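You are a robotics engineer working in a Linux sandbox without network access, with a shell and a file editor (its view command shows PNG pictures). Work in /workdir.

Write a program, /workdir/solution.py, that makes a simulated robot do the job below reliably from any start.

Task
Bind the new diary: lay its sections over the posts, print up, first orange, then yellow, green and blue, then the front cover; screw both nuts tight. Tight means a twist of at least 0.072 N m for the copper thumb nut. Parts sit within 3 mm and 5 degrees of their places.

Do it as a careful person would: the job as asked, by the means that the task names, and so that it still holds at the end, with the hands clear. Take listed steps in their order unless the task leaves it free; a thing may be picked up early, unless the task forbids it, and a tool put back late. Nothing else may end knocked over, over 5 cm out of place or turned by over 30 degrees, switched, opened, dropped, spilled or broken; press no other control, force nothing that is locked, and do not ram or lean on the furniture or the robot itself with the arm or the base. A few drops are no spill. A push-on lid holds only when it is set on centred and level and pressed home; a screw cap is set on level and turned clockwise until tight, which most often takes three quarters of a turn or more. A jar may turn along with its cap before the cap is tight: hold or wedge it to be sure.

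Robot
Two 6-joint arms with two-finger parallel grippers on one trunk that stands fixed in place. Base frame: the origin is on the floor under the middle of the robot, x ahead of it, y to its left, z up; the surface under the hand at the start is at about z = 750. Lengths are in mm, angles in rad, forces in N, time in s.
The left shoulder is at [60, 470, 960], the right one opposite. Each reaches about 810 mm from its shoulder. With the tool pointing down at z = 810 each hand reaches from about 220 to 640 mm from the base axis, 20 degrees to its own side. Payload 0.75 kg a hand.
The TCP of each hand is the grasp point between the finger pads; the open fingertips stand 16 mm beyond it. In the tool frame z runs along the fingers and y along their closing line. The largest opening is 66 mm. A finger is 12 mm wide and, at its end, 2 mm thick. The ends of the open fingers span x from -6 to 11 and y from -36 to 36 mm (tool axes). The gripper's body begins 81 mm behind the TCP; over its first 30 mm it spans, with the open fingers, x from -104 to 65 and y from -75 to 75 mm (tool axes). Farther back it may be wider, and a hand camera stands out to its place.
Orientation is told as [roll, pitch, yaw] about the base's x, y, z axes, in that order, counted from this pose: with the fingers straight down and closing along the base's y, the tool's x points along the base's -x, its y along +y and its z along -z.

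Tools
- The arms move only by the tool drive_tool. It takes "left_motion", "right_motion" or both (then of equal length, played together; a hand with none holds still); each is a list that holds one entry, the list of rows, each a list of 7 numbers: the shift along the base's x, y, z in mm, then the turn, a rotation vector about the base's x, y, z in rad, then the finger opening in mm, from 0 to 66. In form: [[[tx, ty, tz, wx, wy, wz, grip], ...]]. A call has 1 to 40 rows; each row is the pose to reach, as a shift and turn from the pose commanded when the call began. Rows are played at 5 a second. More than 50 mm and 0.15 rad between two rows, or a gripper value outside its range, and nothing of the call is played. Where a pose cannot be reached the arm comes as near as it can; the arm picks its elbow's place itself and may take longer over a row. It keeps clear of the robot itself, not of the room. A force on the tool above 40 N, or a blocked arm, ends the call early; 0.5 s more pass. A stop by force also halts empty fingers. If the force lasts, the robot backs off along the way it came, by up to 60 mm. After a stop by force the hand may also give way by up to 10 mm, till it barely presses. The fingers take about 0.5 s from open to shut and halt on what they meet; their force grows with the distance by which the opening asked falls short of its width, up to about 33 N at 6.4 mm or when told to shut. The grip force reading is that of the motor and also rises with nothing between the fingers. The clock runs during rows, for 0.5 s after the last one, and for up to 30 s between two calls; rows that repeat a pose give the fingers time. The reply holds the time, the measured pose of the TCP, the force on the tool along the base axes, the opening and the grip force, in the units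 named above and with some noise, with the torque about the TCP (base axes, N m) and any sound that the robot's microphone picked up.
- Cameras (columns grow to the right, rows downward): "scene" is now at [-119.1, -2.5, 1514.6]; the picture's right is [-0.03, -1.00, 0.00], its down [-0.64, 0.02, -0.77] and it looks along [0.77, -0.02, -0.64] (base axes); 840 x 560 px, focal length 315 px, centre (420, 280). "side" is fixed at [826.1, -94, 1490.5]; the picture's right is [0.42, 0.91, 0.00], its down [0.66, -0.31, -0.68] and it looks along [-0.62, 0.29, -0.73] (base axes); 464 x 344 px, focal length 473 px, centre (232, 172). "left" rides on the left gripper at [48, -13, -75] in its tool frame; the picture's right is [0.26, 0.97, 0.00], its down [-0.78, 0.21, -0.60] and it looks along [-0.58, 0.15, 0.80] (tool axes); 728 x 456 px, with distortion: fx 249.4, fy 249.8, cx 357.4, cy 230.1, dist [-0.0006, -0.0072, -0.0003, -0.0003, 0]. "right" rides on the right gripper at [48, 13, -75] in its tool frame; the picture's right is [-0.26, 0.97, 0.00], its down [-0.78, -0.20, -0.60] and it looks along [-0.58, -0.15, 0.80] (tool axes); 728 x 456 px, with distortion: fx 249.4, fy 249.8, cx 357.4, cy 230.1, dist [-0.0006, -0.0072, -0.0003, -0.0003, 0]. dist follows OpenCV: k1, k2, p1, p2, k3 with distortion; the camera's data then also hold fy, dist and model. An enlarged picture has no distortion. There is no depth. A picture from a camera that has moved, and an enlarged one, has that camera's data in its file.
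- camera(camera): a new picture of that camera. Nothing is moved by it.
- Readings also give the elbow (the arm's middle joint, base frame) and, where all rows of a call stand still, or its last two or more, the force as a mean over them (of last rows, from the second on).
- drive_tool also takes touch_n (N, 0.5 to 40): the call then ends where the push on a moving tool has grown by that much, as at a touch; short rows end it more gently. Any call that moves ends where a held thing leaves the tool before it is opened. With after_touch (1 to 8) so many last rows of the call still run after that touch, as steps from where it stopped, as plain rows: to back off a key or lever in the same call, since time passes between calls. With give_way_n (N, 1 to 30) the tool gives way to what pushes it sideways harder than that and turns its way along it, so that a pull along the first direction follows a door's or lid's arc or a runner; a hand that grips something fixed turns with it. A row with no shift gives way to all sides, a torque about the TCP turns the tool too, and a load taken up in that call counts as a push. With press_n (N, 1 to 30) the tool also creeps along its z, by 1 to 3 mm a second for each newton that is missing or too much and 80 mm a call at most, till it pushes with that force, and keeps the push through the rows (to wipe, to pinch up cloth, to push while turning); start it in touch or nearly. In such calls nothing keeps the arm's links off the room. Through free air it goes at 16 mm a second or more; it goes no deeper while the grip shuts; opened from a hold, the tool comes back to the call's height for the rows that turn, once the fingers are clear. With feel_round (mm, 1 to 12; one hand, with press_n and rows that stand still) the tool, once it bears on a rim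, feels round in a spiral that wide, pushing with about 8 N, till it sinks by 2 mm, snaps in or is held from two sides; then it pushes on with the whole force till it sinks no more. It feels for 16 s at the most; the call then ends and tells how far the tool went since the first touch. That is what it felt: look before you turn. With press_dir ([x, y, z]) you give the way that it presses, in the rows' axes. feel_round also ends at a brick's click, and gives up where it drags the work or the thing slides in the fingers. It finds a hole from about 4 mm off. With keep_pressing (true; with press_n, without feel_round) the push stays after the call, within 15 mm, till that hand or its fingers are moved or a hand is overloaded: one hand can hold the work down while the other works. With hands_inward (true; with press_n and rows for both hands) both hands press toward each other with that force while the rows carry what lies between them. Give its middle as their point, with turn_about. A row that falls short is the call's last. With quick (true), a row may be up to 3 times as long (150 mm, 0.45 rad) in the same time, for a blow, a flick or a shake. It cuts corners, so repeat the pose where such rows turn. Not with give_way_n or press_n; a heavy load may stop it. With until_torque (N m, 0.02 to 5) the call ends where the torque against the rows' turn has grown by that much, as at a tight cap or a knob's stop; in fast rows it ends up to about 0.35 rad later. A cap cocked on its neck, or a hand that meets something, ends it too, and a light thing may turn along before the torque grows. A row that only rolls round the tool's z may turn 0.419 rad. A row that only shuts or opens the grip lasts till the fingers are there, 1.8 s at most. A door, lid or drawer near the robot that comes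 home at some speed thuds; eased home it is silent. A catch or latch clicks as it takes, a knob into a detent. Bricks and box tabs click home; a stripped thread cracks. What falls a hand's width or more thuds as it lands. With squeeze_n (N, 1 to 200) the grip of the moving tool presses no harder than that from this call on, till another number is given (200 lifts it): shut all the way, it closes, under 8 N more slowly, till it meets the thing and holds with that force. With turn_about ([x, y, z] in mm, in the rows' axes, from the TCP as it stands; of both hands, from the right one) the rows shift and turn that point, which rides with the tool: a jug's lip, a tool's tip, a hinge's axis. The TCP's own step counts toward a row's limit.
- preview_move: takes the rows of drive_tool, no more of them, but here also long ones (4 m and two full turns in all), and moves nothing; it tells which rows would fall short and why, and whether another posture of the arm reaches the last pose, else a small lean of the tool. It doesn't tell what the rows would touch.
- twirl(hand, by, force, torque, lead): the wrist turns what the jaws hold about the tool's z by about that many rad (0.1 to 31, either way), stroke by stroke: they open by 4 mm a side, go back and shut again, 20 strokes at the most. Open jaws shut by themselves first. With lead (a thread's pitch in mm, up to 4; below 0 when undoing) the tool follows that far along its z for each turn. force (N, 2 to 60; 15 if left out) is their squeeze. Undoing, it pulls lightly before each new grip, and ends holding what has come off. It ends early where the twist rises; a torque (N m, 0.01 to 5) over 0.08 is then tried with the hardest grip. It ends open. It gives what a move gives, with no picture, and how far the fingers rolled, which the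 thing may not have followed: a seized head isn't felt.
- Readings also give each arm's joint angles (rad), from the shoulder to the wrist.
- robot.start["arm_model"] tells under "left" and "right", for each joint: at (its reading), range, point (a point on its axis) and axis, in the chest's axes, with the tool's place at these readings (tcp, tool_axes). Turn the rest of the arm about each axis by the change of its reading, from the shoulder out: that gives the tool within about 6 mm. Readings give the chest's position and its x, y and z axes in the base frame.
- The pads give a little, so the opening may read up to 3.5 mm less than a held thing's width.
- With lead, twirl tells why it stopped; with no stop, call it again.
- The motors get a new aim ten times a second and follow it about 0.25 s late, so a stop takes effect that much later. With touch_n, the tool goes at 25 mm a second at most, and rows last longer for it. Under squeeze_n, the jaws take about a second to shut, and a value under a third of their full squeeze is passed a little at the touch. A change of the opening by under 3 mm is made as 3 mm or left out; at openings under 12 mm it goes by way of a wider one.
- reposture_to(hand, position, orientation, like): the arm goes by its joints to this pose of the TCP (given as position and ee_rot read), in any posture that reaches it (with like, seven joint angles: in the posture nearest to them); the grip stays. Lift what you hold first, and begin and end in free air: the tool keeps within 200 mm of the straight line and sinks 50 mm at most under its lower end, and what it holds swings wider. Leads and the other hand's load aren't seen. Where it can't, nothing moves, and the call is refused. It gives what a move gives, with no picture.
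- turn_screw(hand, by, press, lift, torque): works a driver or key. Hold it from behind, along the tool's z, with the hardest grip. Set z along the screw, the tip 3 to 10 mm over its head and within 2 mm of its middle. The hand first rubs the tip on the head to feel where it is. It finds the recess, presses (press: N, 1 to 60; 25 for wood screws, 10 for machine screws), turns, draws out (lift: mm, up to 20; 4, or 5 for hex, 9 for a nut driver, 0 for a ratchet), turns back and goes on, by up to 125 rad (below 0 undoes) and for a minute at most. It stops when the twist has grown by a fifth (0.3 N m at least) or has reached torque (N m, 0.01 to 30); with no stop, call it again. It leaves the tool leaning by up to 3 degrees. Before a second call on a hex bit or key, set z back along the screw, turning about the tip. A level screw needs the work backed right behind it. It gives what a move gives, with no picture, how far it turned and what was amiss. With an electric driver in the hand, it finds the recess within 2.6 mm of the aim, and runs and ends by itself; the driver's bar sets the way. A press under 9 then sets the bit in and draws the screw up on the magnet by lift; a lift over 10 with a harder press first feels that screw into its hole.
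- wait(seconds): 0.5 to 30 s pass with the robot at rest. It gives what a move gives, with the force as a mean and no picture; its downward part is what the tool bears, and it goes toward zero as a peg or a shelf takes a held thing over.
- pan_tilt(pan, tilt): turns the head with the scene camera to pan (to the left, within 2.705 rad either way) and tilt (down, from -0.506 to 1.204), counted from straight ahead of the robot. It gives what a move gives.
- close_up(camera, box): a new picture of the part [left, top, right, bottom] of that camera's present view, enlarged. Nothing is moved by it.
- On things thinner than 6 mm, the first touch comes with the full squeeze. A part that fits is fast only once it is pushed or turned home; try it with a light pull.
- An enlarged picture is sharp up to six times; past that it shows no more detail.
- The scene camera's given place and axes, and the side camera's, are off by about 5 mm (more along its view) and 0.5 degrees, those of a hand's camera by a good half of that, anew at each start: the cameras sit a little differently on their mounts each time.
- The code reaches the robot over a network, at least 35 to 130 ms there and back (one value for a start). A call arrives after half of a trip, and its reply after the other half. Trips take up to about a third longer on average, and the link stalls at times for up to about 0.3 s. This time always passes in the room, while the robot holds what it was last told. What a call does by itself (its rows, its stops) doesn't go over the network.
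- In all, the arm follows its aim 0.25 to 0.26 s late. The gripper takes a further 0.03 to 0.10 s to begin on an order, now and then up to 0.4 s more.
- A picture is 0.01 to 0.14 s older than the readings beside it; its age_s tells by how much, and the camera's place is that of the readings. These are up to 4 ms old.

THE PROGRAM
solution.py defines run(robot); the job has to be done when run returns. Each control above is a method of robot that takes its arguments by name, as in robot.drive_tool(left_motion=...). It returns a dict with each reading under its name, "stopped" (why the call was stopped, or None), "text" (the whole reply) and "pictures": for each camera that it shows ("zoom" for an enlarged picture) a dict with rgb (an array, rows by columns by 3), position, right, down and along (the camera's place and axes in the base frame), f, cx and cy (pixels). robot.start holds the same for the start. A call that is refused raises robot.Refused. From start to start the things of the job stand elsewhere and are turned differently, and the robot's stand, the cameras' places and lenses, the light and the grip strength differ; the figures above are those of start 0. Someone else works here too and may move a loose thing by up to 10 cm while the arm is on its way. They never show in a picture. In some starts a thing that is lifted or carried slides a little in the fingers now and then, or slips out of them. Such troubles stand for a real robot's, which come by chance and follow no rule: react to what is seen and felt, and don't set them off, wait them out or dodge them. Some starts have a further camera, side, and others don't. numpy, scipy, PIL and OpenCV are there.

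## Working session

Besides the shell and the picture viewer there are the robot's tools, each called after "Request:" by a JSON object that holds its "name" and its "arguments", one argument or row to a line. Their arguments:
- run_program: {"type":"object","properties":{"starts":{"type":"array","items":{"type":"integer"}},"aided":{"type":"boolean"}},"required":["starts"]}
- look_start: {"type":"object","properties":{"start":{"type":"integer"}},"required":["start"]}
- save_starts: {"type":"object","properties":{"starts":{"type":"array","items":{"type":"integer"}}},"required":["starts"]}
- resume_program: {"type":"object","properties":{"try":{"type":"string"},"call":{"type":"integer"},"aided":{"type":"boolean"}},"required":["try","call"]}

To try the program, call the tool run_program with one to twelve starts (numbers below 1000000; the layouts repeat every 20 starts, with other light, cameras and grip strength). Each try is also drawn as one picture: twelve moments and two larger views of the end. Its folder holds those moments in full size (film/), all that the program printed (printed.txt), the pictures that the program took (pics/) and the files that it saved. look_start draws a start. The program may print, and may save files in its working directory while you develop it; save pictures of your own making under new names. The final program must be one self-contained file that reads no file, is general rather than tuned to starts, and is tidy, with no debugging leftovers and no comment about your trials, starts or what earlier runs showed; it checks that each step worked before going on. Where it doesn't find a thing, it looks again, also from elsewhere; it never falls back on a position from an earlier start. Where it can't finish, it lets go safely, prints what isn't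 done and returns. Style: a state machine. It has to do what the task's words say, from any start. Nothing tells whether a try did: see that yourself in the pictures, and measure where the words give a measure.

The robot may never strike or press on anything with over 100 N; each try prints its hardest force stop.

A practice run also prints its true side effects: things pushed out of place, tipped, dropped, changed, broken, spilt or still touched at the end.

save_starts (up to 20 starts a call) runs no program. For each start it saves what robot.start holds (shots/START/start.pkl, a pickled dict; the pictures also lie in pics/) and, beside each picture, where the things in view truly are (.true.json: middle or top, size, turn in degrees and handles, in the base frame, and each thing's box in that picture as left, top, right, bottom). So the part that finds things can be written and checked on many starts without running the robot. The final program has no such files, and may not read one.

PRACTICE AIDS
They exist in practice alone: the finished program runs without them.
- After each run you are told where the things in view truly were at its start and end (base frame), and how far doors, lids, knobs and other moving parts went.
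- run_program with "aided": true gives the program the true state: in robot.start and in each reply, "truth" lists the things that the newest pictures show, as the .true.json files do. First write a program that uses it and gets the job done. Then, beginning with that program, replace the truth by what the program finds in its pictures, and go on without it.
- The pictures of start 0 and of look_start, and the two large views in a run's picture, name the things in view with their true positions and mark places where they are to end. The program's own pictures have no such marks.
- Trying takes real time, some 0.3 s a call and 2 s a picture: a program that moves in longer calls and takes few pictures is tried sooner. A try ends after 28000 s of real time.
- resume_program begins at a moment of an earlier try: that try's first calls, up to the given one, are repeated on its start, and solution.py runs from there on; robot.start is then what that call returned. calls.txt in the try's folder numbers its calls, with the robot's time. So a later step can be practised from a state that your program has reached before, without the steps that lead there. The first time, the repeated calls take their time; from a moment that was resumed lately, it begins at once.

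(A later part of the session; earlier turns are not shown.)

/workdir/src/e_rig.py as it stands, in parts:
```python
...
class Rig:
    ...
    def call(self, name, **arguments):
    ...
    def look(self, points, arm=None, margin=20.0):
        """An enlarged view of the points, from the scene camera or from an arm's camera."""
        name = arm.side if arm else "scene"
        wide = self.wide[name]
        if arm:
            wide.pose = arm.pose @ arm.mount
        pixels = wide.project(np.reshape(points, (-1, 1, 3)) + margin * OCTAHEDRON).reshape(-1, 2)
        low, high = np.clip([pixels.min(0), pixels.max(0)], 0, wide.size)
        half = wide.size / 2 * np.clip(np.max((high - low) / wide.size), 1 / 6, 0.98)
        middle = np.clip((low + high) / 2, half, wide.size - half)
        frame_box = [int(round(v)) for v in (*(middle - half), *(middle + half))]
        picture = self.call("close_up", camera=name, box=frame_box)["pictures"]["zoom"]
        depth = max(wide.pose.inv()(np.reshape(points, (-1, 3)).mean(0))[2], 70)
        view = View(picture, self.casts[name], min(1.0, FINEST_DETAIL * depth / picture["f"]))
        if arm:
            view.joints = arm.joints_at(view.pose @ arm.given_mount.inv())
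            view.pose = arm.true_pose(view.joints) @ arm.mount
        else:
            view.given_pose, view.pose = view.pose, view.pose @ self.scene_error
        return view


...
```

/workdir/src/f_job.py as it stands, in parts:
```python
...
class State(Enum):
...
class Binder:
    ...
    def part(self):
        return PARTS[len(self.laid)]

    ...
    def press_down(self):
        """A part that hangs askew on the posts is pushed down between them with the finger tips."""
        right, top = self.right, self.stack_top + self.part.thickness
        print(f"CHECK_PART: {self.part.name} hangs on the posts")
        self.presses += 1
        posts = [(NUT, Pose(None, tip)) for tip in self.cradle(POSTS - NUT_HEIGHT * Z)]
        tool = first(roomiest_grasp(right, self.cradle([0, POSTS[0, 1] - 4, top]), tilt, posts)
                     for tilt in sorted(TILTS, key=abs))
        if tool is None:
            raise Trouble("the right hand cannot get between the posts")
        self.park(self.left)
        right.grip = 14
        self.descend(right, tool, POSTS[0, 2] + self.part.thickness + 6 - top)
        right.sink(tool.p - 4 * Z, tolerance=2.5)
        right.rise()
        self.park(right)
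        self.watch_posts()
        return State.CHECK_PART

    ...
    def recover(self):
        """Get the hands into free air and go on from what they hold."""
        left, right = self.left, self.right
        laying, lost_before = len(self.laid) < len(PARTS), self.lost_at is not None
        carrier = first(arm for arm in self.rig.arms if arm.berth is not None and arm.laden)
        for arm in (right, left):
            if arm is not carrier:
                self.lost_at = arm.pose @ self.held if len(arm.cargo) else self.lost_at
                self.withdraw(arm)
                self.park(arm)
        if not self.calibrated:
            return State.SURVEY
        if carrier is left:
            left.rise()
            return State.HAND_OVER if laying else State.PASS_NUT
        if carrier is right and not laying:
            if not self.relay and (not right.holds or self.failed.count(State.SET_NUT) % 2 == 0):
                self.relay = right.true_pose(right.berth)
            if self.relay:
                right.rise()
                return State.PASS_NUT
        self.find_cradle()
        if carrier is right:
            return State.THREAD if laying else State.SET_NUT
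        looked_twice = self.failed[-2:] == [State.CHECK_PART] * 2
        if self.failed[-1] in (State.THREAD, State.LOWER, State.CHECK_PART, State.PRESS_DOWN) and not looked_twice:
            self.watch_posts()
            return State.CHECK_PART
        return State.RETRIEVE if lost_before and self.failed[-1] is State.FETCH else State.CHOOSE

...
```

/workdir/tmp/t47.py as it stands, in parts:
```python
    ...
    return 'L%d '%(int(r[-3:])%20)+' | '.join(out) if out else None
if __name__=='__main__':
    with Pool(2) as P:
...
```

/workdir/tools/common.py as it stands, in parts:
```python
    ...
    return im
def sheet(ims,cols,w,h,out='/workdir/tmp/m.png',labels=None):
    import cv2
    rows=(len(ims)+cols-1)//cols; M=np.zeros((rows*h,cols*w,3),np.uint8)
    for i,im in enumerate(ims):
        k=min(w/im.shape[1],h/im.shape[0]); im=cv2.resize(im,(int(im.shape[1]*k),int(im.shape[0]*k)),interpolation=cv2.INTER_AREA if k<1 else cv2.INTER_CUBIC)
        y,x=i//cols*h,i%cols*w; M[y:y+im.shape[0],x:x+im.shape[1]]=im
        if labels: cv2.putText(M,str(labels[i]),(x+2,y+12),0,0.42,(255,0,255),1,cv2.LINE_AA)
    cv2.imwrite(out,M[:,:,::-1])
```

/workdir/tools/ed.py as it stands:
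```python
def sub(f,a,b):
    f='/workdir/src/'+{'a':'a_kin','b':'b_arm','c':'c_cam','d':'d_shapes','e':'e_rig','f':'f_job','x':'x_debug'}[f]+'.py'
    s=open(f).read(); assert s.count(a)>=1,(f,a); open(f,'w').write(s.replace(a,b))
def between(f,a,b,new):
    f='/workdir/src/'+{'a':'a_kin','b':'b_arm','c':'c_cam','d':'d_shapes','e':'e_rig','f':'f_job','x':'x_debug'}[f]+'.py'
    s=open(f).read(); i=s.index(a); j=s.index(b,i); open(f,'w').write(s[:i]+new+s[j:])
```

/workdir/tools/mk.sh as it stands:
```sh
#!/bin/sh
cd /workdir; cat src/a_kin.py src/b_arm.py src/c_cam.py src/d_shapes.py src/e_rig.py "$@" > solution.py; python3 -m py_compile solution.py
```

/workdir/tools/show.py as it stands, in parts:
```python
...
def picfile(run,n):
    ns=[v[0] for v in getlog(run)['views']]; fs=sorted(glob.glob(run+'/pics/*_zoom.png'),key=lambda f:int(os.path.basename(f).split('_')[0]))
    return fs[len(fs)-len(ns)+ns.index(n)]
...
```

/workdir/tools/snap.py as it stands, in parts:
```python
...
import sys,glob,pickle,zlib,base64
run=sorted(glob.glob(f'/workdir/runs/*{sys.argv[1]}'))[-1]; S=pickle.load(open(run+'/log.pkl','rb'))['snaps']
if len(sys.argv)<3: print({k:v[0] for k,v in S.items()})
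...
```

```bash
cd /workdir && PYTHONPATH=tools python3 - <<'E'
from ed import *
sub('f','''print(f"CHECK_PART: {self.part.name} hangs on the posts")''','''print(f"PRESS_DOWN: {self.part.name} hangs on the posts")''')
sub('f','''        if self.failed[-1] in (State.THREAD, State.LOWER, State.CHECK_PART, State.PRESS_DOWN) and not looked_twice:''','''        if self.failed[-1] in (State.THREAD, State.LOWER, State.CHECK_PART, State.PRESS_DOWN) and not looked_twice:''')
E
mkdir -p tmp/keep/src_v13 && cp src/* tmp/keep/src_v13/ && tools/mk.sh src/f_job.py && awk 'length>120' solution.py | wc -l && grep -c -E "LOG|SNAP|pickle" solution.py; cp solution.py tmp/keep/final_v13.py
```

```text
0
0
```

Request:
{"name": "run_program", "arguments": {
  "starts": [1010,1011,1012,1013,1014,1015,1016,1017,1018,1019,1021]
}}

```text
start 1010: the program ran to its end; ended at 1563 s after 822 calls; force stops 0; side effects: none; picture: runs/066_start1010/film.png
truly, at the start (base frame, mm): orange diary section middle [324.0, 89.0, 810.0], turned -88.0 degrees; yellow diary section middle [319.0, 203.0, 810.0], turned -88.0 degrees; green diary section middle [325.0, 51.0, 810.0], turned -88.0 degrees; blue diary section middle [320.0, 165.0, 810.0], turned -88.0 degrees; front cover middle [322.0, 127.0, 812.0], turned 92.0 degrees; copper thumb nut middle [461.0, -18.0, 755.0], turned 153.0 degrees; copper thumb nut middle [276.0, -29.0, 755.0], turned 149.0 degrees; back cover middle [355.0, -147.0, 816.0], turned -90.0 degrees; binding cradle middle [355.0, -146.0, 776.0], turned -90.0 degrees; letter sorter middle [322.0, 127.0, 770.0], turned -88.0 degrees; swatch card middle [532.0, -75.0, 750.0], turned -79.0 degrees; january card middle [524.0, -205.0, 750.0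], turned -98.0 degrees; red travel brush middle [327.0, 398.0, 811.0], turned -90.0 degrees; rubber stamp middle [560.0, 40.0, 781.0], turned -59.0 degrees; ink pad lid middle [534.0, 150.0, 765.0], turned to -0.0 degrees (shut 0.0, open 175.0); blue travel brush middle [383.0, 398.0, 811.0], turned -90.0 degrees
truly, at the end (base frame, mm): orange diary section middle [355.0, -149.0, 805.0], turned -90.0 degrees; yellow diary section middle [355.0, -149.0, 810.0], turned -90.0 degrees; green diary section middle [355.0, -149.0, 815.0], turned -89.0 degrees; blue diary section middle [355.0, -149.0, 820.0], turned -89.0 degrees; front cover middle [355.0, -151.0, 824.0], turned -89.0 degrees; copper thumb nut middle [314.0, -109.0, 831.0], turned 166.0 degrees; copper thumb nut middle [394.0, -108.0, 831.0], turned 58.0 degrees; red travel brush middle [327.0, 398.0, 811.0], turned -90.0 degrees; blue travel brush middle [383.0, 398.0, 811.0], turned -90.0 degrees; brush holder middle [355.0, 398.0, 753.0], turned -90.0 degrees; mixing dish middle [335.0, 503.0, 748.0], turned -90.0 degrees; steel water pot middle [470.0, 463.0, 757.0], turned -90.0 degrees; water pot lid middle [470.0, 388.0, 745.0], turned -90.0 degrees; pencil middle [505.0, -420.0, 754.0], turned -87.0 degrees; back cover middle [354.0, -151.0, 816.0], turned -90.0 degrees; steel water pot middle [545.0, 463.0, 757.0], turned -90.0 degrees
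truly, parts that move: ink pad lid turns from 0 (shut) to 175 (open) degrees: -0 at the start, -0 to -0 on the way, -0 at the end; paint tin lid turns from 0 (shut) to 115 (open) degrees: -0 at the start, -0 to -0 on the way, -0 at the end
PICK_NUT: the nut is not where it was expected
The diary is bound; the nuts bear 0.17 and 0.12 N m.

start 1011: the program ran to its end; ended at 1823 s after 947 calls; force stops 0; side effects: none; picture: runs/066_start1011/film.png
truly, at the start (base frame, mm): orange diary section middle [312.0, 67.0, 810.0], turned -92.0 degrees; yellow diary section middle [316.0, 181.0, 810.0], turned -92.0 degrees; green diary section middle [311.0, 29.0, 810.0], turned -92.0 degrees; blue diary section middle [315.0, 143.0, 810.0], turned -92.0 degrees; front cover middle [314.0, 105.0, 812.0], turned 88.0 degrees; copper thumb nut middle [321.0, -34.0, 755.0], turned -41.0 degrees; copper thumb nut middle [250.0, -42.0, 755.0], turned 155.0 degrees; back cover middle [305.0, -147.0, 816.0], turned -90.0 degrees; letter sorter middle [314.0, 105.0, 770.0], turned -92.0 degrees; binding cradle middle [305.0, -146.0, 776.0], turned -90.0 degrees; ink pad lid middle [484.0, 150.0, 765.0], turned to -0.0 degrees (shut 0.0, open 175.0); ink pad middle [485.0, 150.0, 756.0], turned -90.0 degrees; red travel brush middle [277.0, 398.0, 811.0], turned -90.0 degrees; blue travel brush middle [333.0, 398.0, 811.0], turned -90.0 degrees; rubber stamp middle [510.0, 40.0, 781.0], turned -59.0 degrees; brush holder middle [305.0, 398.0, 753.0], turned -90.0 degrees
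truly, at the end (base frame, mm): orange diary section middle [301.0, -152.0, 805.0], turned -83.0 degrees; yellow diary section middle [301.0, -152.0, 810.0], turned -83.0 degrees; green diary section middle [301.0, -153.0, 815.0], turned -83.0 degrees; blue diary section middle [302.0, -152.0, 820.0], turned -83.0 degrees; front cover middle [301.0, -154.0, 824.0], turned -83.0 degrees; copper thumb nut middle [256.0, -117.0, 831.0], turned -132.0 degrees; copper thumb nut middle [336.0, -108.0, 831.0], turned 66.0 degrees; red travel brush middle [277.0, 398.0, 811.0], turned -90.0 degrees; blue travel brush middle [333.0, 398.0, 811.0], turned -90.0 degrees; brush holder middle [305.0, 398.0, 753.0], turned -90.0 degrees; mixing dish middle [285.0, 503.0, 748.0], turned -90.0 degrees; steel water pot middle [420.0, 463.0, 757.0], turned -90.0 degrees; water pot lid middle [420.0, 388.0, 745.0], turned -90.0 degrees; pencil middle [455.0, -420.0, 754.0], turned -87.0 degrees; steel water pot middle [495.0, 463.0, 757.0], turned -90.0 degrees; water pot lid middle [495.0, 388.0, 745.0], turned -90.0 degrees
truly, parts that move: ink pad lid turns from 0 (shut) to 175 (open) degrees: -0 at the start, -0 to -0 on the way, -0 at the end
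FIND_NUT: no loose nut was found
FIND_NUT: no loose nut was found
FIND_NUT: no loose nut was found
Not done: the far nut is not on its post.

start 1012: the program ran to its end; ended at 1581 s after 779 calls; force stops 0; side effects: none; picture: runs/066_start1012/film.png
truly, at the start (base frame, mm): orange diary section middle [374.0, 134.0, 810.0], turned -98.0 degrees; yellow diary section middle [391.0, 247.0, 810.0], turned -98.0 degrees; green diary section middle [369.0, 97.0, 810.0], turned -98.0 degrees; blue diary section middle [385.0, 210.0, 810.0], turned -98.0 degrees; front cover middle [380.0, 172.0, 812.0], turned 82.0 degrees; copper thumb nut middle [248.0, 35.0, 755.0], turned 158.0 degrees; copper thumb nut middle [377.0, 11.0, 755.0], turned -179.0 degrees; back cover middle [355.0, -97.0, 816.0], turned -90.0 degrees; binding cradle middle [355.0, -96.0, 776.0], turned -90.0 degrees; letter sorter middle [380.0, 172.0, 770.0], turned -98.0 degrees; swatch card middle [532.0, -25.0, 750.0], turned -79.0 degrees; red travel brush middle [327.0, 448.0, 811.0], turned -90.0 degrees; january card middle [524.0, -155.0, 750.0], turned -98.0 degrees; ink pad lid middle [534.0, 200.0, 765.0], turned to -0.0 degrees (shut 0.0, open 175.0); blue travel brush middle [383.0, 448.0, 811.0], turned -90.0 degrees; ink pad middle [535.0, 200.0, 756.0], turned -90.0 degrees
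truly, at the end (base frame, mm): orange diary section middle [352.0, -104.0, 805.0], turned -90.0 degrees; yellow diary section middle [352.0, -104.0, 810.0], turned -90.0 degrees; green diary section middle [352.0, -104.0, 815.0], turned -90.0 degrees; blue diary section middle [352.0, -104.0, 820.0], turned -90.0 degrees; front cover middle [352.0, -105.0, 824.0], turned -90.0 degrees; copper thumb nut middle [312.0, -64.0, 831.0], turned 140.0 degrees; copper thumb nut middle [392.0, -63.0, 831.0], turned 64.0 degrees; red travel brush middle [327.0, 448.0, 811.0], turned -90.0 degrees; blue travel brush middle [383.0, 448.0, 811.0], turned -90.0 degrees; brush holder middle [355.0, 448.0, 753.0], turned -90.0 degrees; mixing dish middle [335.0, 553.0, 748.0], turned -90.0 degrees; water pot lid middle [470.0, 438.0, 745.0], turned -90.0 degrees; steel water pot middle [470.0, 513.0, 757.0], turned -90.0 degrees; pencil middle [505.0, -370.0, 754.0], turned -87.0 degrees; letter sorter middle [380.0, 173.0, 770.0], turned -99.0 degrees; water pot lid middle [545.0, 438.0, 745.0], turned -90.0 degrees
truly, parts that move: ink pad lid turns from 0 (shut) to 175 (open) degrees: -0 at the start, -0 to -0 on the way, -0 at the end; paint tin lid turns from 0 (shut) to 115 (open) degrees: -0 at the start, -0 to -0 on the way, -0 at the end
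PICK_NUT: the nut is not where it was expected
The diary is bound; the nuts bear 0.14 and 0.17 N m.

start 1013: the program ran to its end; ended at 1391 s after 687 calls; force stops 0; side effects: none; picture: runs/066_start1013/film.png
truly, at the start (base frame, mm): orange diary section middle [383.0, 14.0, 810.0], turned -89.0 degrees; yellow diary section middle [382.0, 128.0, 810.0], turned -89.0 degrees; green diary section middle [383.0, -24.0, 810.0], turned -89.0 degrees; blue diary section middle [382.0, 90.0, 810.0], turned -89.0 degrees; front cover middle [383.0, 52.0, 812.0], turned 91.0 degrees; copper thumb nut middle [352.0, -91.0, 755.0], turned 148.0 degrees; copper thumb nut middle [263.0, 81.0, 755.0], turned 116.0 degrees; letter sorter middle [383.0, 52.0, 770.0], turned -89.0 degrees; back cover middle [355.0, -197.0, 816.0], turned -90.0 degrees; binding cradle middle [355.0, -196.0, 776.0], turned -90.0 degrees; red travel brush middle [327.0, 348.0, 811.0], turned -90.0 degrees; ink pad lid middle [534.0, 100.0, 765.0], turned to -0.0 degrees (shut 0.0, open 175.0); blue travel brush middle [383.0, 348.0, 811.0], turned -90.0 degrees; ink pad middle [535.0, 100.0, 756.0], turned -90.0 degrees; brush holder middle [355.0, 348.0, 753.0], turned -90.0 degrees; rubber stamp middle [560.0, -10.0, 781.0], turned -59.0 degrees
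truly, at the end (base frame, mm): orange diary section middle [354.0, -199.0, 805.0], turned -90.0 degrees; yellow diary section middle [354.0, -200.0, 810.0], turned -90.0 degrees; green diary section middle [354.0, -200.0, 815.0], turned -90.0 degrees; blue diary section middle [354.0, -200.0, 820.0], turned -90.0 degrees; front cover middle [354.0, -202.0, 824.0], turned -90.0 degrees; copper thumb nut middle [394.0, -159.0, 831.0], turned 45.0 degrees; copper thumb nut middle [314.0, -159.0, 831.0], turned -156.0 degrees; red travel brush middle [327.0, 348.0, 811.0], turned -90.0 degrees; blue travel brush middle [383.0, 348.0, 811.0], turned -90.0 degrees; mixing dish middle [335.0, 453.0, 748.0], turned -90.0 degrees; brush holder middle [355.0, 348.0, 753.0], turned -90.0 degrees; back cover middle [354.0, -202.0, 816.0], turned -90.0 degrees; steel water pot middle [470.0, 413.0, 757.0], turned -90.0 degrees; water pot lid middle [470.0, 338.0, 745.0], turned -90.0 degrees; pencil middle [505.0, -470.0, 754.0], turned -87.0 degrees; binding cradle middle [355.0, -200.0, 776.0], turned -90.0 degrees
truly, parts that move: ink pad lid turns from 0 (shut) to 175 (open) degrees: -0 at the start, -0 to -0 on the way, -0 at the end; paint tin lid turns from 0 (shut) to 115 (open) degrees: -0 at the start, -0 to -0 on the way, -0 at the end
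The diary is bound; the nuts bear 0.13 and 0.12 N m.

start 1014: the program ran to its end; ended at 1926 s after 964 calls; force stops 0; side effects: none; picture: runs/066_start1014/film.png
truly, at the start (base frame, mm): orange diary section middle [376.0, 167.0, 810.0], turned -95.0 degrees; yellow diary section middle [386.0, 280.0, 810.0], turned -95.0 degrees; green diary section middle [372.0, 129.0, 810.0], turned -95.0 degrees; blue diary section middle [383.0, 242.0, 810.0], turned -95.0 degrees; front cover middle [379.0, 204.0, 812.0], turned 85.0 degrees; copper thumb nut middle [252.0, 156.0, 755.0], turned -149.0 degrees; copper thumb nut middle [311.0, 56.0, 755.0], turned -111.0 degrees; back cover middle [355.0, -47.0, 816.0], turned -90.0 degrees; binding cradle middle [355.0, -46.0, 776.0], turned -90.0 degrees; letter sorter middle [379.0, 204.0, 770.0], turned -95.0 degrees; january card middle [524.0, -105.0, 750.0], turned -98.0 degrees; swatch card middle [532.0, 25.0, 750.0], turned -79.0 degrees; ink pad lid middle [534.0, 250.0, 765.0], turned to -0.0 degrees (shut 0.0, open 175.0); red travel brush middle [327.0, 498.0, 811.0], turned -90.0 degrees; ink pad middle [535.0, 250.0, 756.0], turned -90.0 degrees; blue travel brush middle [383.0, 498.0, 811.0], turned -90.0 degrees
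truly, at the end (base frame, mm): orange diary section middle [350.0, -59.0, 805.0], turned -91.0 degrees; yellow diary section middle [350.0, -59.0, 810.0], turned -90.0 degrees; green diary section middle [350.0, -59.0, 815.0], turned -91.0 degrees; blue diary section middle [350.0, -59.0, 820.0], turned -90.0 degrees; front cover middle [350.0, -60.0, 824.0], turned -91.0 degrees; copper thumb nut middle [310.0, -18.0, 831.0], turned -132.0 degrees; copper thumb nut middle [390.0, -19.0, 831.0], turned 159.0 degrees; red travel brush middle [327.0, 498.0, 811.0], turned -90.0 degrees; blue travel brush middle [383.0, 498.0, 811.0], turned -90.0 degrees; brush holder middle [355.0, 498.0, 753.0], turned -90.0 degrees; mixing dish middle [335.0, 603.0, 748.0], turned -90.0 degrees; water pot lid middle [470.0, 488.0, 745.0], turned -90.0 degrees; steel water pot middle [470.0, 563.0, 757.0], turned -90.0 degrees; letter sorter middle [379.0, 204.0, 770.0], turned -96.0 degrees; pencil middle [505.0, -320.0, 754.0], turned -87.0 degrees; water pot lid middle [545.0, 488.0, 745.0], turned -90.0 degrees
truly, parts that move: ink pad lid turns from 0 (shut) to 175 (open) degrees: -0 at the start, -0 to -0 on the way, -0 at the end; paint tin lid turns from 0 (shut) to 115 (open) degrees: -0 at the start, -0 to -0 on the way, -0 at the end
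SET_NUT: the nut has slid in the fingers
The diary is bound; the nuts bear 0.11 and 0.13 N m.

start 1015: the program ran to its end; ended at 1588 s after 791 calls; force stops 0; side effects: none; picture: runs/066_start1015/film.png
truly, at the start (base frame, mm): orange diary section middle [416.0, 132.0, 810.0], turned -92.0 degrees; yellow diary section middle [419.0, 246.0, 810.0], turned -92.0 degrees; green diary section middle [415.0, 94.0, 810.0], turned -92.0 degrees; blue diary section middle [418.0, 208.0, 810.0], turned -92.0 degrees; front cover middle [417.0, 170.0, 812.0], turned 88.0 degrees; copper thumb nut middle [319.0, 28.0, 755.0], turned -155.0 degrees; copper thumb nut middle [312.0, 109.0, 755.0], turned -62.0 degrees; back cover middle [405.0, -97.0, 816.0], turned -90.0 degrees; binding cradle middle [405.0, -96.0, 776.0], turned -90.0 degrees; letter sorter middle [417.0, 170.0, 770.0], turned -92.0 degrees; red travel brush middle [377.0, 448.0, 811.0], turned -90.0 degrees; blue travel brush middle [433.0, 448.0, 811.0], turned -90.0 degrees; january card middle [574.0, -155.0, 750.0], turned -98.0 degrees; swatch card middle [582.0, -25.0, 750.0], turned -79.0 degrees; brush holder middle [405.0, 448.0, 753.0], turned -90.0 degrees
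truly, at the end (base frame, mm): orange diary section middle [403.0, -100.0, 805.0], turned -90.0 degrees; yellow diary section middle [403.0, -101.0, 810.0], turned -90.0 degrees; green diary section middle [403.0, -101.0, 815.0], turned -90.0 degrees; blue diary section middle [403.0, -101.0, 820.0], turned -90.0 degrees; front cover middle [404.0, -101.0, 824.0], turned -90.0 degrees; copper thumb nut middle [443.0, -60.0, 831.0], turned -4.0 degrees; copper thumb nut middle [363.0, -60.0, 831.0], turned 94.0 degrees; red travel brush middle [377.0, 448.0, 811.0], turned -90.0 degrees; blue travel brush middle [433.0, 448.0, 811.0], turned -90.0 degrees; brush holder middle [405.0, 448.0, 753.0], turned -90.0 degrees; mixing dish middle [385.0, 553.0, 748.0], turned -90.0 degrees; water pot lid middle [520.0, 438.0, 745.0], turned -90.0 degrees; steel water pot middle [520.0, 513.0, 757.0], turned -90.0 degrees; pencil middle [555.0, -370.0, 754.0], turned -87.0 degrees; letter sorter middle [416.0, 171.0, 770.0], turned -92.0 degrees; water pot lid middle [595.0, 438.0, 745.0], turned -90.0 degrees
truly, parts that move: ink pad lid turns from 0 (shut) to 175 (open) degrees: -0 at the start, -0 to -0 on the way, -0 at the end; paint tin lid turns from 0 (shut) to 115 (open) degrees: -0 at the start, -0 to -0 on the way, -0 at the end
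The diary is bound; the nuts bear 0.17 and 0.15 N m.

start 1016: the program ran to its end; ended at 1705 s after 880 calls; force stops 0; side effects: none; picture: runs/066_start1016/film.png
truly, at the start (base frame, mm): orange diary section middle [475.0, 74.0, 810.0], turned -84.0 degrees; yellow diary section middle [462.0, 188.0, 810.0], turned -84.0 degrees; green diary section middle [479.0, 37.0, 810.0], turned -84.0 degrees; blue diary section middle [466.0, 150.0, 810.0], turned -84.0 degrees; front cover middle [470.0, 112.0, 812.0], turned 96.0 degrees; copper thumb nut middle [364.0, 131.0, 755.0], turned -9.0 degrees; copper thumb nut middle [501.0, -46.0, 755.0], turned -24.0 degrees; letter sorter middle [470.0, 112.0, 770.0], turned -84.0 degrees; back cover middle [455.0, -147.0, 816.0], turned -90.0 degrees; binding cradle middle [455.0, -146.0, 776.0], turned -90.0 degrees; red travel brush middle [427.0, 398.0, 811.0], turned -90.0 degrees; blue travel brush middle [483.0, 398.0, 811.0], turned -90.0 degrees; ink pad lid middle [634.0, 150.0, 765.0], turned to -0.0 degrees (shut 0.0, open 175.0); ink pad middle [635.0, 150.0, 756.0], turned -90.0 degrees; brush holder middle [455.0, 398.0, 753.0], turned -90.0 degrees; rubber stamp middle [660.0, 40.0, 781.0], turned -59.0 degrees
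truly, at the end (base frame, mm): orange diary section middle [450.0, -152.0, 805.0], turned -91.0 degrees; yellow diary section middle [450.0, -152.0, 810.0], turned -91.0 degrees; green diary section middle [450.0, -152.0, 815.0], turned -91.0 degrees; blue diary section middle [450.0, -152.0, 820.0], turned -91.0 degrees; front cover middle [450.0, -154.0, 824.0], turned -91.0 degrees; copper thumb nut middle [411.0, -110.0, 831.0], turned 146.0 degrees; copper thumb nut middle [491.0, -112.0, 831.0], turned 168.0 degrees; red travel brush middle [427.0, 398.0, 811.0], turned -90.0 degrees; blue travel brush middle [483.0, 398.0, 811.0], turned -90.0 degrees; mixing dish middle [435.0, 503.0, 748.0], turned -90.0 degrees; brush holder middle [455.0, 398.0, 753.0], turned -90.0 degrees; steel water pot middle [570.0, 463.0, 757.0], turned -90.0 degrees; back cover middle [450.0, -154.0, 816.0], turned -91.0 degrees; water pot lid middle [570.0, 388.0, 745.0], turned -90.0 degrees; pencil middle [605.0, -420.0, 754.0], turned -87.0 degrees; binding cradle middle [450.0, -153.0, 776.0], turned -91.0 degrees
truly, parts that move: ink pad lid turns from 0 (shut) to 175 (open) degrees: -0 at the start, -0 to -0 on the way, -0 at the end; paint tin lid turns from 0 (shut) to 115 (open) degrees: -0 at the start, -0 to -0 on the way, -0 at the end
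The diary is bound; the nuts bear 0.14 and 0.15 N m.

start 1017: the program ran to its end; ended at 1705 s after 879 calls; force stops 0; side effects: none; picture: runs/066_start1017/film.png
truly, at the start (base frame, mm): orange diary section middle [381.0, 30.0, 810.0], turned -110.0 degrees; yellow diary section middle [419.0, 137.0, 810.0], turned -110.0 degrees; green diary section middle [368.0, -6.0, 810.0], turned -110.0 degrees; blue diary section middle [407.0, 101.0, 810.0], turned -110.0 degrees; front cover middle [394.0, 66.0, 812.0], turned 70.0 degrees; copper thumb nut middle [495.0, -93.0, 755.0], turned 19.0 degrees; copper thumb nut middle [547.0, 12.0, 755.0], turned -107.0 degrees; back cover middle [405.0, -197.0, 816.0], turned -90.0 degrees; binding cradle middle [405.0, -196.0, 776.0], turned -90.0 degrees; january card middle [574.0, -255.0, 750.0], turned -98.0 degrees; swatch card middle [582.0, -125.0, 750.0], turned -79.0 degrees; letter sorter middle [394.0, 66.0, 770.0], turned -110.0 degrees; red travel brush middle [377.0, 348.0, 811.0], turned -90.0 degrees; rubber stamp middle [610.0, -10.0, 781.0], turned -59.0 degrees; blue travel brush middle [433.0, 348.0, 811.0], turned -90.0 degrees; pencil middle [555.0, -470.0, 754.0], turned -87.0 degrees
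truly, at the end (base frame, mm): orange diary section middle [404.0, -200.0, 805.0], turned -90.0 degrees; yellow diary section middle [403.0, -200.0, 810.0], turned -90.0 degrees; green diary section middle [404.0, -200.0, 815.0], turned -89.0 degrees; blue diary section middle [405.0, -200.0, 820.0], turned -89.0 degrees; front cover middle [403.0, -202.0, 824.0], turned -90.0 degrees; copper thumb nut middle [443.0, -159.0, 831.0], turned 59.0 degrees; copper thumb nut middle [363.0, -160.0, 831.0], turned 59.0 degrees; red travel brush middle [377.0, 348.0, 811.0], turned -90.0 degrees; blue travel brush middle [433.0, 348.0, 811.0], turned -90.0 degrees; mixing dish middle [385.0, 453.0, 748.0], turned -90.0 degrees; brush holder middle [405.0, 348.0, 753.0], turned -90.0 degrees; back cover middle [404.0, -202.0, 816.0], turned -89.0 degrees; steel water pot middle [520.0, 413.0, 757.0], turned -90.0 degrees; binding cradle middle [404.0, -201.0, 776.0], turned -89.0 degrees; water pot lid middle [520.0, 338.0, 745.0], turned -90.0 degrees; pencil middle [555.0, -470.0, 754.0], turned -87.0 degrees
truly, parts that move: ink pad lid turns from 0 (shut) to 175 (open) degrees: -0 at the start, -0 to -0 on the way, -0 at the end; paint tin lid turns from 0 (shut) to 115 (open) degrees: -0 at the start, -0 to -0 on the way, -0 at the end
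PICK_NUT: the right arm was stopped: stopped in row 9 (right hand): the held thing left the tool; the commanded pose is now the measured one
The diary is bound; the nuts bear 0.22 and 0.12 N m.

start 1018: the program ran to its end; ended at 1497 s after 751 calls; force stops 0; side effects: none; picture: runs/066_start1018/film.png
truly, at the start (base frame, mm): orange diary section middle [384.0, 78.0, 810.0], turned -82.0 degrees; yellow diary section middle [368.0, 191.0, 810.0], turned -82.0 degrees; green diary section middle [390.0, 41.0, 810.0], turned -82.0 degrees; blue diary section middle [374.0, 153.0, 810.0], turned -82.0 degrees; front cover middle [379.0, 116.0, 812.0], turned 98.0 degrees; copper thumb nut middle [333.0, -32.0, 755.0], turned -79.0 degrees; copper thumb nut middle [427.0, -31.0, 755.0], turned 4.0 degrees; back cover middle [355.0, -147.0, 816.0], turned -90.0 degrees; binding cradle middle [355.0, -146.0, 776.0], turned -90.0 degrees; letter sorter middle [379.0, 116.0, 770.0], turned -82.0 degrees; ink pad lid middle [534.0, 150.0, 765.0], turned to -0.0 degrees (shut 0.0, open 175.0); ink pad middle [535.0, 150.0, 756.0], turned -90.0 degrees; red travel brush middle [327.0, 398.0, 811.0], turned -90.0 degrees; blue travel brush middle [383.0, 398.0, 811.0], turned -90.0 degrees; swatch card middle [532.0, -75.0, 750.0], turned -79.0 degrees; rubber stamp middle [560.0, 40.0, 781.0], turned -59.0 degrees
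truly, at the end (base frame, mm): orange diary section middle [353.0, -152.0, 805.0], turned -89.0 degrees; yellow diary section middle [353.0, -152.0, 810.0], turned -89.0 degrees; green diary section middle [352.0, -152.0, 815.0], turned -89.0 degrees; blue diary section middle [352.0, -152.0, 820.0], turned -89.0 degrees; front cover middle [352.0, -154.0, 824.0], turned -89.0 degrees; copper thumb nut middle [392.0, -111.0, 831.0], turned 178.0 degrees; copper thumb nut middle [312.0, -112.0, 831.0], turned -119.0 degrees; red travel brush middle [327.0, 398.0, 811.0], turned -90.0 degrees; blue travel brush middle [383.0, 398.0, 811.0], turned -90.0 degrees; brush holder middle [355.0, 398.0, 753.0], turned -90.0 degrees; mixing dish middle [335.0, 503.0, 748.0], turned -90.0 degrees; steel water pot middle [470.0, 463.0, 757.0], turned -90.0 degrees; water pot lid middle [470.0, 388.0, 745.0], turned -90.0 degrees; pencil middle [505.0, -420.0, 754.0], turned -87.0 degrees; back cover middle [352.0, -154.0, 816.0], turned -89.0 degrees; steel water pot middle [545.0, 463.0, 757.0], turned -90.0 degrees
truly, parts that move: ink pad lid turns from 0 (shut) to 175 (open) degrees: -0 at the start, -0 to -0 on the way, -0 at the end; paint tin lid turns from 0 (shut) to 115 (open) degrees: -0 at the start, -0 to -0 on the way, -0 at the end
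FETCH: the left arm was stopped: stopped in row 9 (left hand): the held thing left the tool; the commanded pose is now the measured one
The diary is bound; the nuts bear 0.15 and 0.11 N m.

start 1019: the program ran to its end; ended at 917 s after 347 calls; force stops 0; side effects: none; picture: runs/066_start1019/film.png
truly, at the start (base frame, mm): orange diary section middle [346.0, 17.0, 810.0], turned -85.0 degrees; yellow diary section middle [337.0, 130.0, 810.0], turned -85.0 degrees; green diary section middle [349.0, -21.0, 810.0], turned -85.0 degrees; blue diary section middle [340.0, 92.0, 810.0], turned -85.0 degrees; front cover middle [343.0, 54.0, 812.0], turned 95.0 degrees; copper thumb nut middle [283.0, 183.0, 755.0], turned -25.0 degrees; copper thumb nut middle [396.0, 178.0, 755.0], turned -180.0 degrees; back cover middle [355.0, -147.0, 816.0], turned -90.0 degrees; binding cradle middle [355.0, -146.0, 776.0], turned -90.0 degrees; red travel brush middle [327.0, 398.0, 811.0], turned -90.0 degrees; blue travel brush middle [383.0, 398.0, 811.0], turned -90.0 degrees; letter sorter middle [343.0, 54.0, 770.0], turned -85.0 degrees; ink pad lid middle [534.0, 150.0, 765.0], turned to -0.0 degrees (shut 0.0, open 175.0); ink pad middle [535.0, 150.0, 756.0], turned -90.0 degrees; brush holder middle [355.0, 398.0, 753.0], turned -90.0 degrees; water pot lid middle [470.0, 388.0, 745.0], turned -90.0 degrees
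truly, at the end (base frame, mm): orange diary section middle [355.0, -145.0, 805.0], turned -90.0 degrees; yellow diary section middle [354.0, -146.0, 810.0], turned -90.0 degrees; green diary section middle [348.0, -21.0, 810.0], turned -85.0 degrees; blue diary section middle [340.0, 93.0, 810.0], turned -86.0 degrees; front cover middle [343.0, 55.0, 812.0], turned -86.0 degrees; copper thumb nut middle [283.0, 183.0, 755.0], turned -25.0 degrees; copper thumb nut middle [396.0, 178.0, 755.0], turned -180.0 degrees; red travel brush middle [327.0, 398.0, 811.0], turned -90.0 degrees; blue travel brush middle [383.0, 398.0, 811.0], turned -90.0 degrees; brush holder middle [355.0, 398.0, 753.0], turned -90.0 degrees; mixing dish middle [335.0, 503.0, 748.0], turned -90.0 degrees; steel water pot middle [470.0, 463.0, 757.0], turned -90.0 degrees; water pot lid middle [470.0, 388.0, 745.0], turned -90.0 degrees; pencil middle [505.0, -420.0, 754.0], turned -87.0 degrees; back cover middle [355.0, -147.0, 816.0], turned -90.0 degrees; steel water pot middle [545.0, 463.0, 757.0], turned -90.0 degrees
truly, parts that move: ink pad lid turns from 0 (shut) to 175 (open) degrees: -0 at the start, -0 to -0 on the way, -0 at the end; paint tin lid turns from 0 (shut) to 115 (open) degrees: -0 at the start, -0 to -0 on the way, -0 at the end
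FETCH: the green section is not where it was expected
FETCH: the green section is not where it was expected
FETCH: the green section is not where it was expected
FETCH: the sorter is not where it was expected
FETCH: the sorter is not where it was expected
FETCH: the green section is not where it was expected
FETCH: the green section is not where it was expected
FETCH: the green section is not where it was expected
FETCH: the green section is not where it was expected
FETCH: the green section is not where it was expected
FETCH: the sorter is not where it was expected
FETCH: the sorter is not where it was expected
FETCH: the green section is not where it was expected
Not done: the green section is not on the posts; the blue section is not on the posts; the front cover is not on the posts; the near nut is not on its post; the far nut is not on its post.

start 1021: the program ran to its end; ended at 1514 s after 768 calls; force stops 0; side effects: none; picture: runs/066_start1021/film.png
truly, at the start (base frame, mm): orange diary section middle [455.0, -28.0, 810.0], turned -90.0 degrees; yellow diary section middle [455.0, 86.0, 810.0], turned -90.0 degrees; green diary section middle [455.0, -66.0, 810.0], turned -90.0 degrees; blue diary section middle [455.0, 48.0, 810.0], turned -90.0 degrees; front cover middle [455.0, 10.0, 812.0], turned 90.0 degrees; copper thumb nut middle [524.0, -146.0, 755.0], turned -35.0 degrees; copper thumb nut middle [470.0, -110.0, 755.0], turned 60.0 degrees; back cover middle [455.0, -247.0, 816.0], turned -90.0 degrees; binding cradle middle [455.0, -246.0, 776.0], turned -90.0 degrees; letter sorter middle [455.0, 10.0, 770.0], turned -90.0 degrees; red travel brush middle [427.0, 298.0, 811.0], turned -90.0 degrees;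 blue travel brush middle [483.0, 298.0, 811.0], turned -90.0 degrees; swatch card middle [632.0, -175.0, 750.0], turned -79.0 degrees; january card middle [624.0, -305.0, 750.0], turned -98.0 degrees; brush holder middle [455.0, 298.0, 753.0], turned -90.0 degrees; rubber stamp middle [660.0, -60.0, 781.0], turned -59.0 degrees
truly, at the end (base frame, mm): orange diary section middle [450.0, -250.0, 805.0], turned -89.0 degrees; yellow diary section middle [450.0, -250.0, 810.0], turned -88.0 degrees; green diary section middle [450.0, -250.0, 815.0], turned -88.0 degrees; blue diary section middle [449.0, -250.0, 820.0], turned -88.0 degrees; front cover middle [450.0, -252.0, 824.0], turned -88.0 degrees; copper thumb nut middle [408.0, -210.0, 831.0], turned -180.0 degrees; copper thumb nut middle [488.0, -209.0, 831.0], turned 130.0 degrees; red travel brush middle [427.0, 298.0, 811.0], turned -90.0 degrees; mixing dish middle [435.0, 403.0, 748.0], turned -90.0 degrees; blue travel brush middle [483.0, 298.0, 811.0], turned -90.0 degrees; back cover middle [449.0, -252.0, 816.0], turned -89.0 degrees; brush holder middle [455.0, 298.0, 753.0], turned -90.0 degrees; binding cradle middle [449.0, -250.0, 776.0], turned -89.0 degrees; steel water pot middle [570.0, 363.0, 757.0], turned -90.0 degrees; water pot lid middle [570.0, 288.0, 745.0], turned -90.0 degrees; pencil middle [605.0, -520.0, 754.0], turned -87.0 degrees
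truly, parts that move: ink pad lid turns from 0 (shut) to 175 (open) degrees: -0 at the start, -0 to -0 on the way, -0 at the end; paint tin lid turns from 0 (shut) to 115 (open) degrees: -0 at the start, -0 to -0 on the way, -0 at the end
The diary is bound; the nuts bear 0.11 and 0.17 N m.
```

```bash
cd /workdir && cat > tools/pics.py <<'E'
"""pics.py RUN call... : sheet of the zoom pictures taken by those calls (no arguments: list the close_up calls)"""
import sys,glob,os,cv2,numpy as np
run=sorted(glob.glob(f'/workdir/runs/*{sys.argv[1]}'))[-1]
calls=[int(l.split()[0]) for l in open(run+'/calls.txt') if l.strip().endswith('close_up')]
fs=sorted(glob.glob(run+'/pics/*_zoom.png'),key=lambda f:int(os.path.basename(f).split('_')[0]))
M=dict(zip(calls[::-1],fs[::-1]))
if __name__=='__main__':
    if len(sys.argv)<3: print(len(calls),len(fs),calls); sys.exit()
    W,H,C=[int(os.environ.get(k,d)) for k,d in(('W',480),('H',320),('COLS',4))]; ims=[]
    for n in map(int,sys.argv[2:]):
        im=cv2.resize(cv2.imread(M[n]),(W,H),interpolation=cv2.INTER_AREA); cv2.putText(im,str(n),(5,20),0,0.7,(255,0,255),2); ims.append(im)
    ims+=[0*ims[0]]*(-len(ims)%C)
    cv2.imwrite('/workdir/tmp/m.png',np.vstack([np.hstack(ims[i:i+C]) for i in range(0,len(ims),C)]))
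E
python3 tools/pics.py 066_start1019; python3 tools/pics.py 066_start1011 | rev | cut -c1-260 | rev; sed -n '/^SORTER/,/^def nut_sized/p' src/d_shapes.py | head -120; grep -n "def sideways" -A6 src/*.py; grep -n "def on_desk" -A5 src/*.py;  grep -n "def spread" -A12 src/*.py
```

```text
128 128 [9, 10, 13, 15, 17, 19, 21, 23, 25, 27, 30, 32, 34, 36, 38, 40, 42, 44, 46, 47, 50, 68, 71, 80, 82, 83, 86, 87, 108, 109, 116, 117, 120, 122, 124, 126, 128, 130, 133, 135, 138, 145, 148, 163, 165, 166, 169, 170, 182, 183, 190, 191, 194, 196, 198, 200, 203, 204, 206, 208, 210, 212, 214, 217, 219, 222, 223, 225, 227, 229, 232, 233, 235, 237, 239, 242, 243, 245, 247, 249, 252, 253, 255, 257, 259, 261, 263, 266, 268, 271, 272, 274, 276, 278, 281, 282, 284, 286, 288, 291, 292, 294, 296, 298, 300, 302, 305, 307, 310, 311, 313, 315, 317, 320, 321, 323, 325, 327, 330, 331, 333, 335, 337, 340, 341, 343, 345, 347]
SORTER = [box((-60, 60), (-90, 90), (0, 8), "wood"),
          *(box((-60, 60), (y + 3.5 * s, y + 8.5 * s), (8, 40), "wood", False) for y in SLOTS for s in (-1, 1))]

# A nut's origin is the middle of its underside.
NUT_WIDTH, NUT_HEIGHT, NUT_TOP, PITCH = 20.0, 11.0, 10.5, 0.8
NUT = [round_solid([(9.9, 0), (9.9, 8.8), (8.2, 10.3), (2, 11)], "copper")]


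class Part:
    """A section or the front cover; its origin is its middle."""

    def __init__(self, name, colour, length, width, thickness):
        self.name, self.colour, self.thickness = name, colour, thickness
        self.half = x, y, z = np.array([length, width, thickness]) / 2
        self.holes = np.array([[post[0], y - 12, -z] for post in POSTS])
        self.corners = box((-x, x), (-y, y), (-z, z), colour).corners
        if colour == "navy":
            self.solids = [box((-x, x), (-y, y), (-z, z - 0.1), "navy"),
                           box((-x, x), (-y, y), (z - 0.1, z), "navy top")]
        else:
            self.solids = [*(box((-x, x), (-y, y), (s * z, s * (z - 0.7)), colour) for s in (-1, 1)),
                           box((-x, x), (-y, y), (0.7 - z, z - 0.7), "white")]

    def in_slot(self, y):
        return Pose(np.c_[-X, -Z, -Y], [0, y, 8 + self.half[1]])


PARTS = [*(Part(f"the {colour} section", colour, 148, 105, 5) for colour in ("orange", "yellow", "green", "blue")),
         Part("the front cover", "navy", 152, 109, 3)]
STACK_HEIGHT = sum(part.thickness for part in PARTS)
src/e_rig.py:155:def sideways(pose):
src/e_rig.py-156-    """The spread of a part whose place is known well but for the way that it faces."""
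src/e_rig.py-157-    return spread([0.3, 0.3, 1.5], [0.4, 0.4, 0.1], axes=pose.R)
src/e_rig.py-158-
src/e_rig.py-159-
src/e_rig.py-160-def in_fingers(pose):
src/e_rig.py-161-    return spread([3, 3, 0.6], [0.7, 0.7, 3], axes=pose.R)
src/e_rig.py:150:def on_desk(shift, turn):
src/e_rig.py-151-    """The spread of a thing that stands on the desk."""
src/e_rig.py-152-    return spread([shift, shift, 0.7], [0.2, 0.2, turn])
src/e_rig.py-153-
src/e_rig.py-154-
src/e_rig.py-155-def sideways(pose):
src/c_cam.py:205:def spread(shift, turn, lever=(0, 0, 0), axes=np.eye(3)):
src/c_cam.py-206-    """Covariance of a pose: shifts in mm, and turns in degrees about a point `lever` short of the origin."""
src/c_cam.py-207-    modes = np.zeros((6, 6))
src/c_cam.py-208-    modes[:3, :3] = (axes * shift).T
src/c_cam.py-209-    modes[3:, 3:] = (axes * np.radians(turn)).T
src/c_cam.py-210-    modes[3:, :3] = np.cross(modes[3:, 3:], lever)
src/c_cam.py-211-    return modes.T @ modes + np.diag([1e-4] * 3 + [1e-8] * 3)
src/c_cam.py-212-
src/c_cam.py-213-
src/c_cam.py-214-class Fit:
src/c_cam.py-215-    """The pose of a body that best explains its edges in the views, near a guess with a known spread."""
src/c_cam.py-216-
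src/c_cam.py-217-    def __init__(self, views, solids, guess, prior, others=(), spacing=5.0):bash: rev: command not found
bash: rev: command not found
Exception ignored on flushing sys.stdout:
BrokenPipeError: [Errno 32] Broken pipe
```

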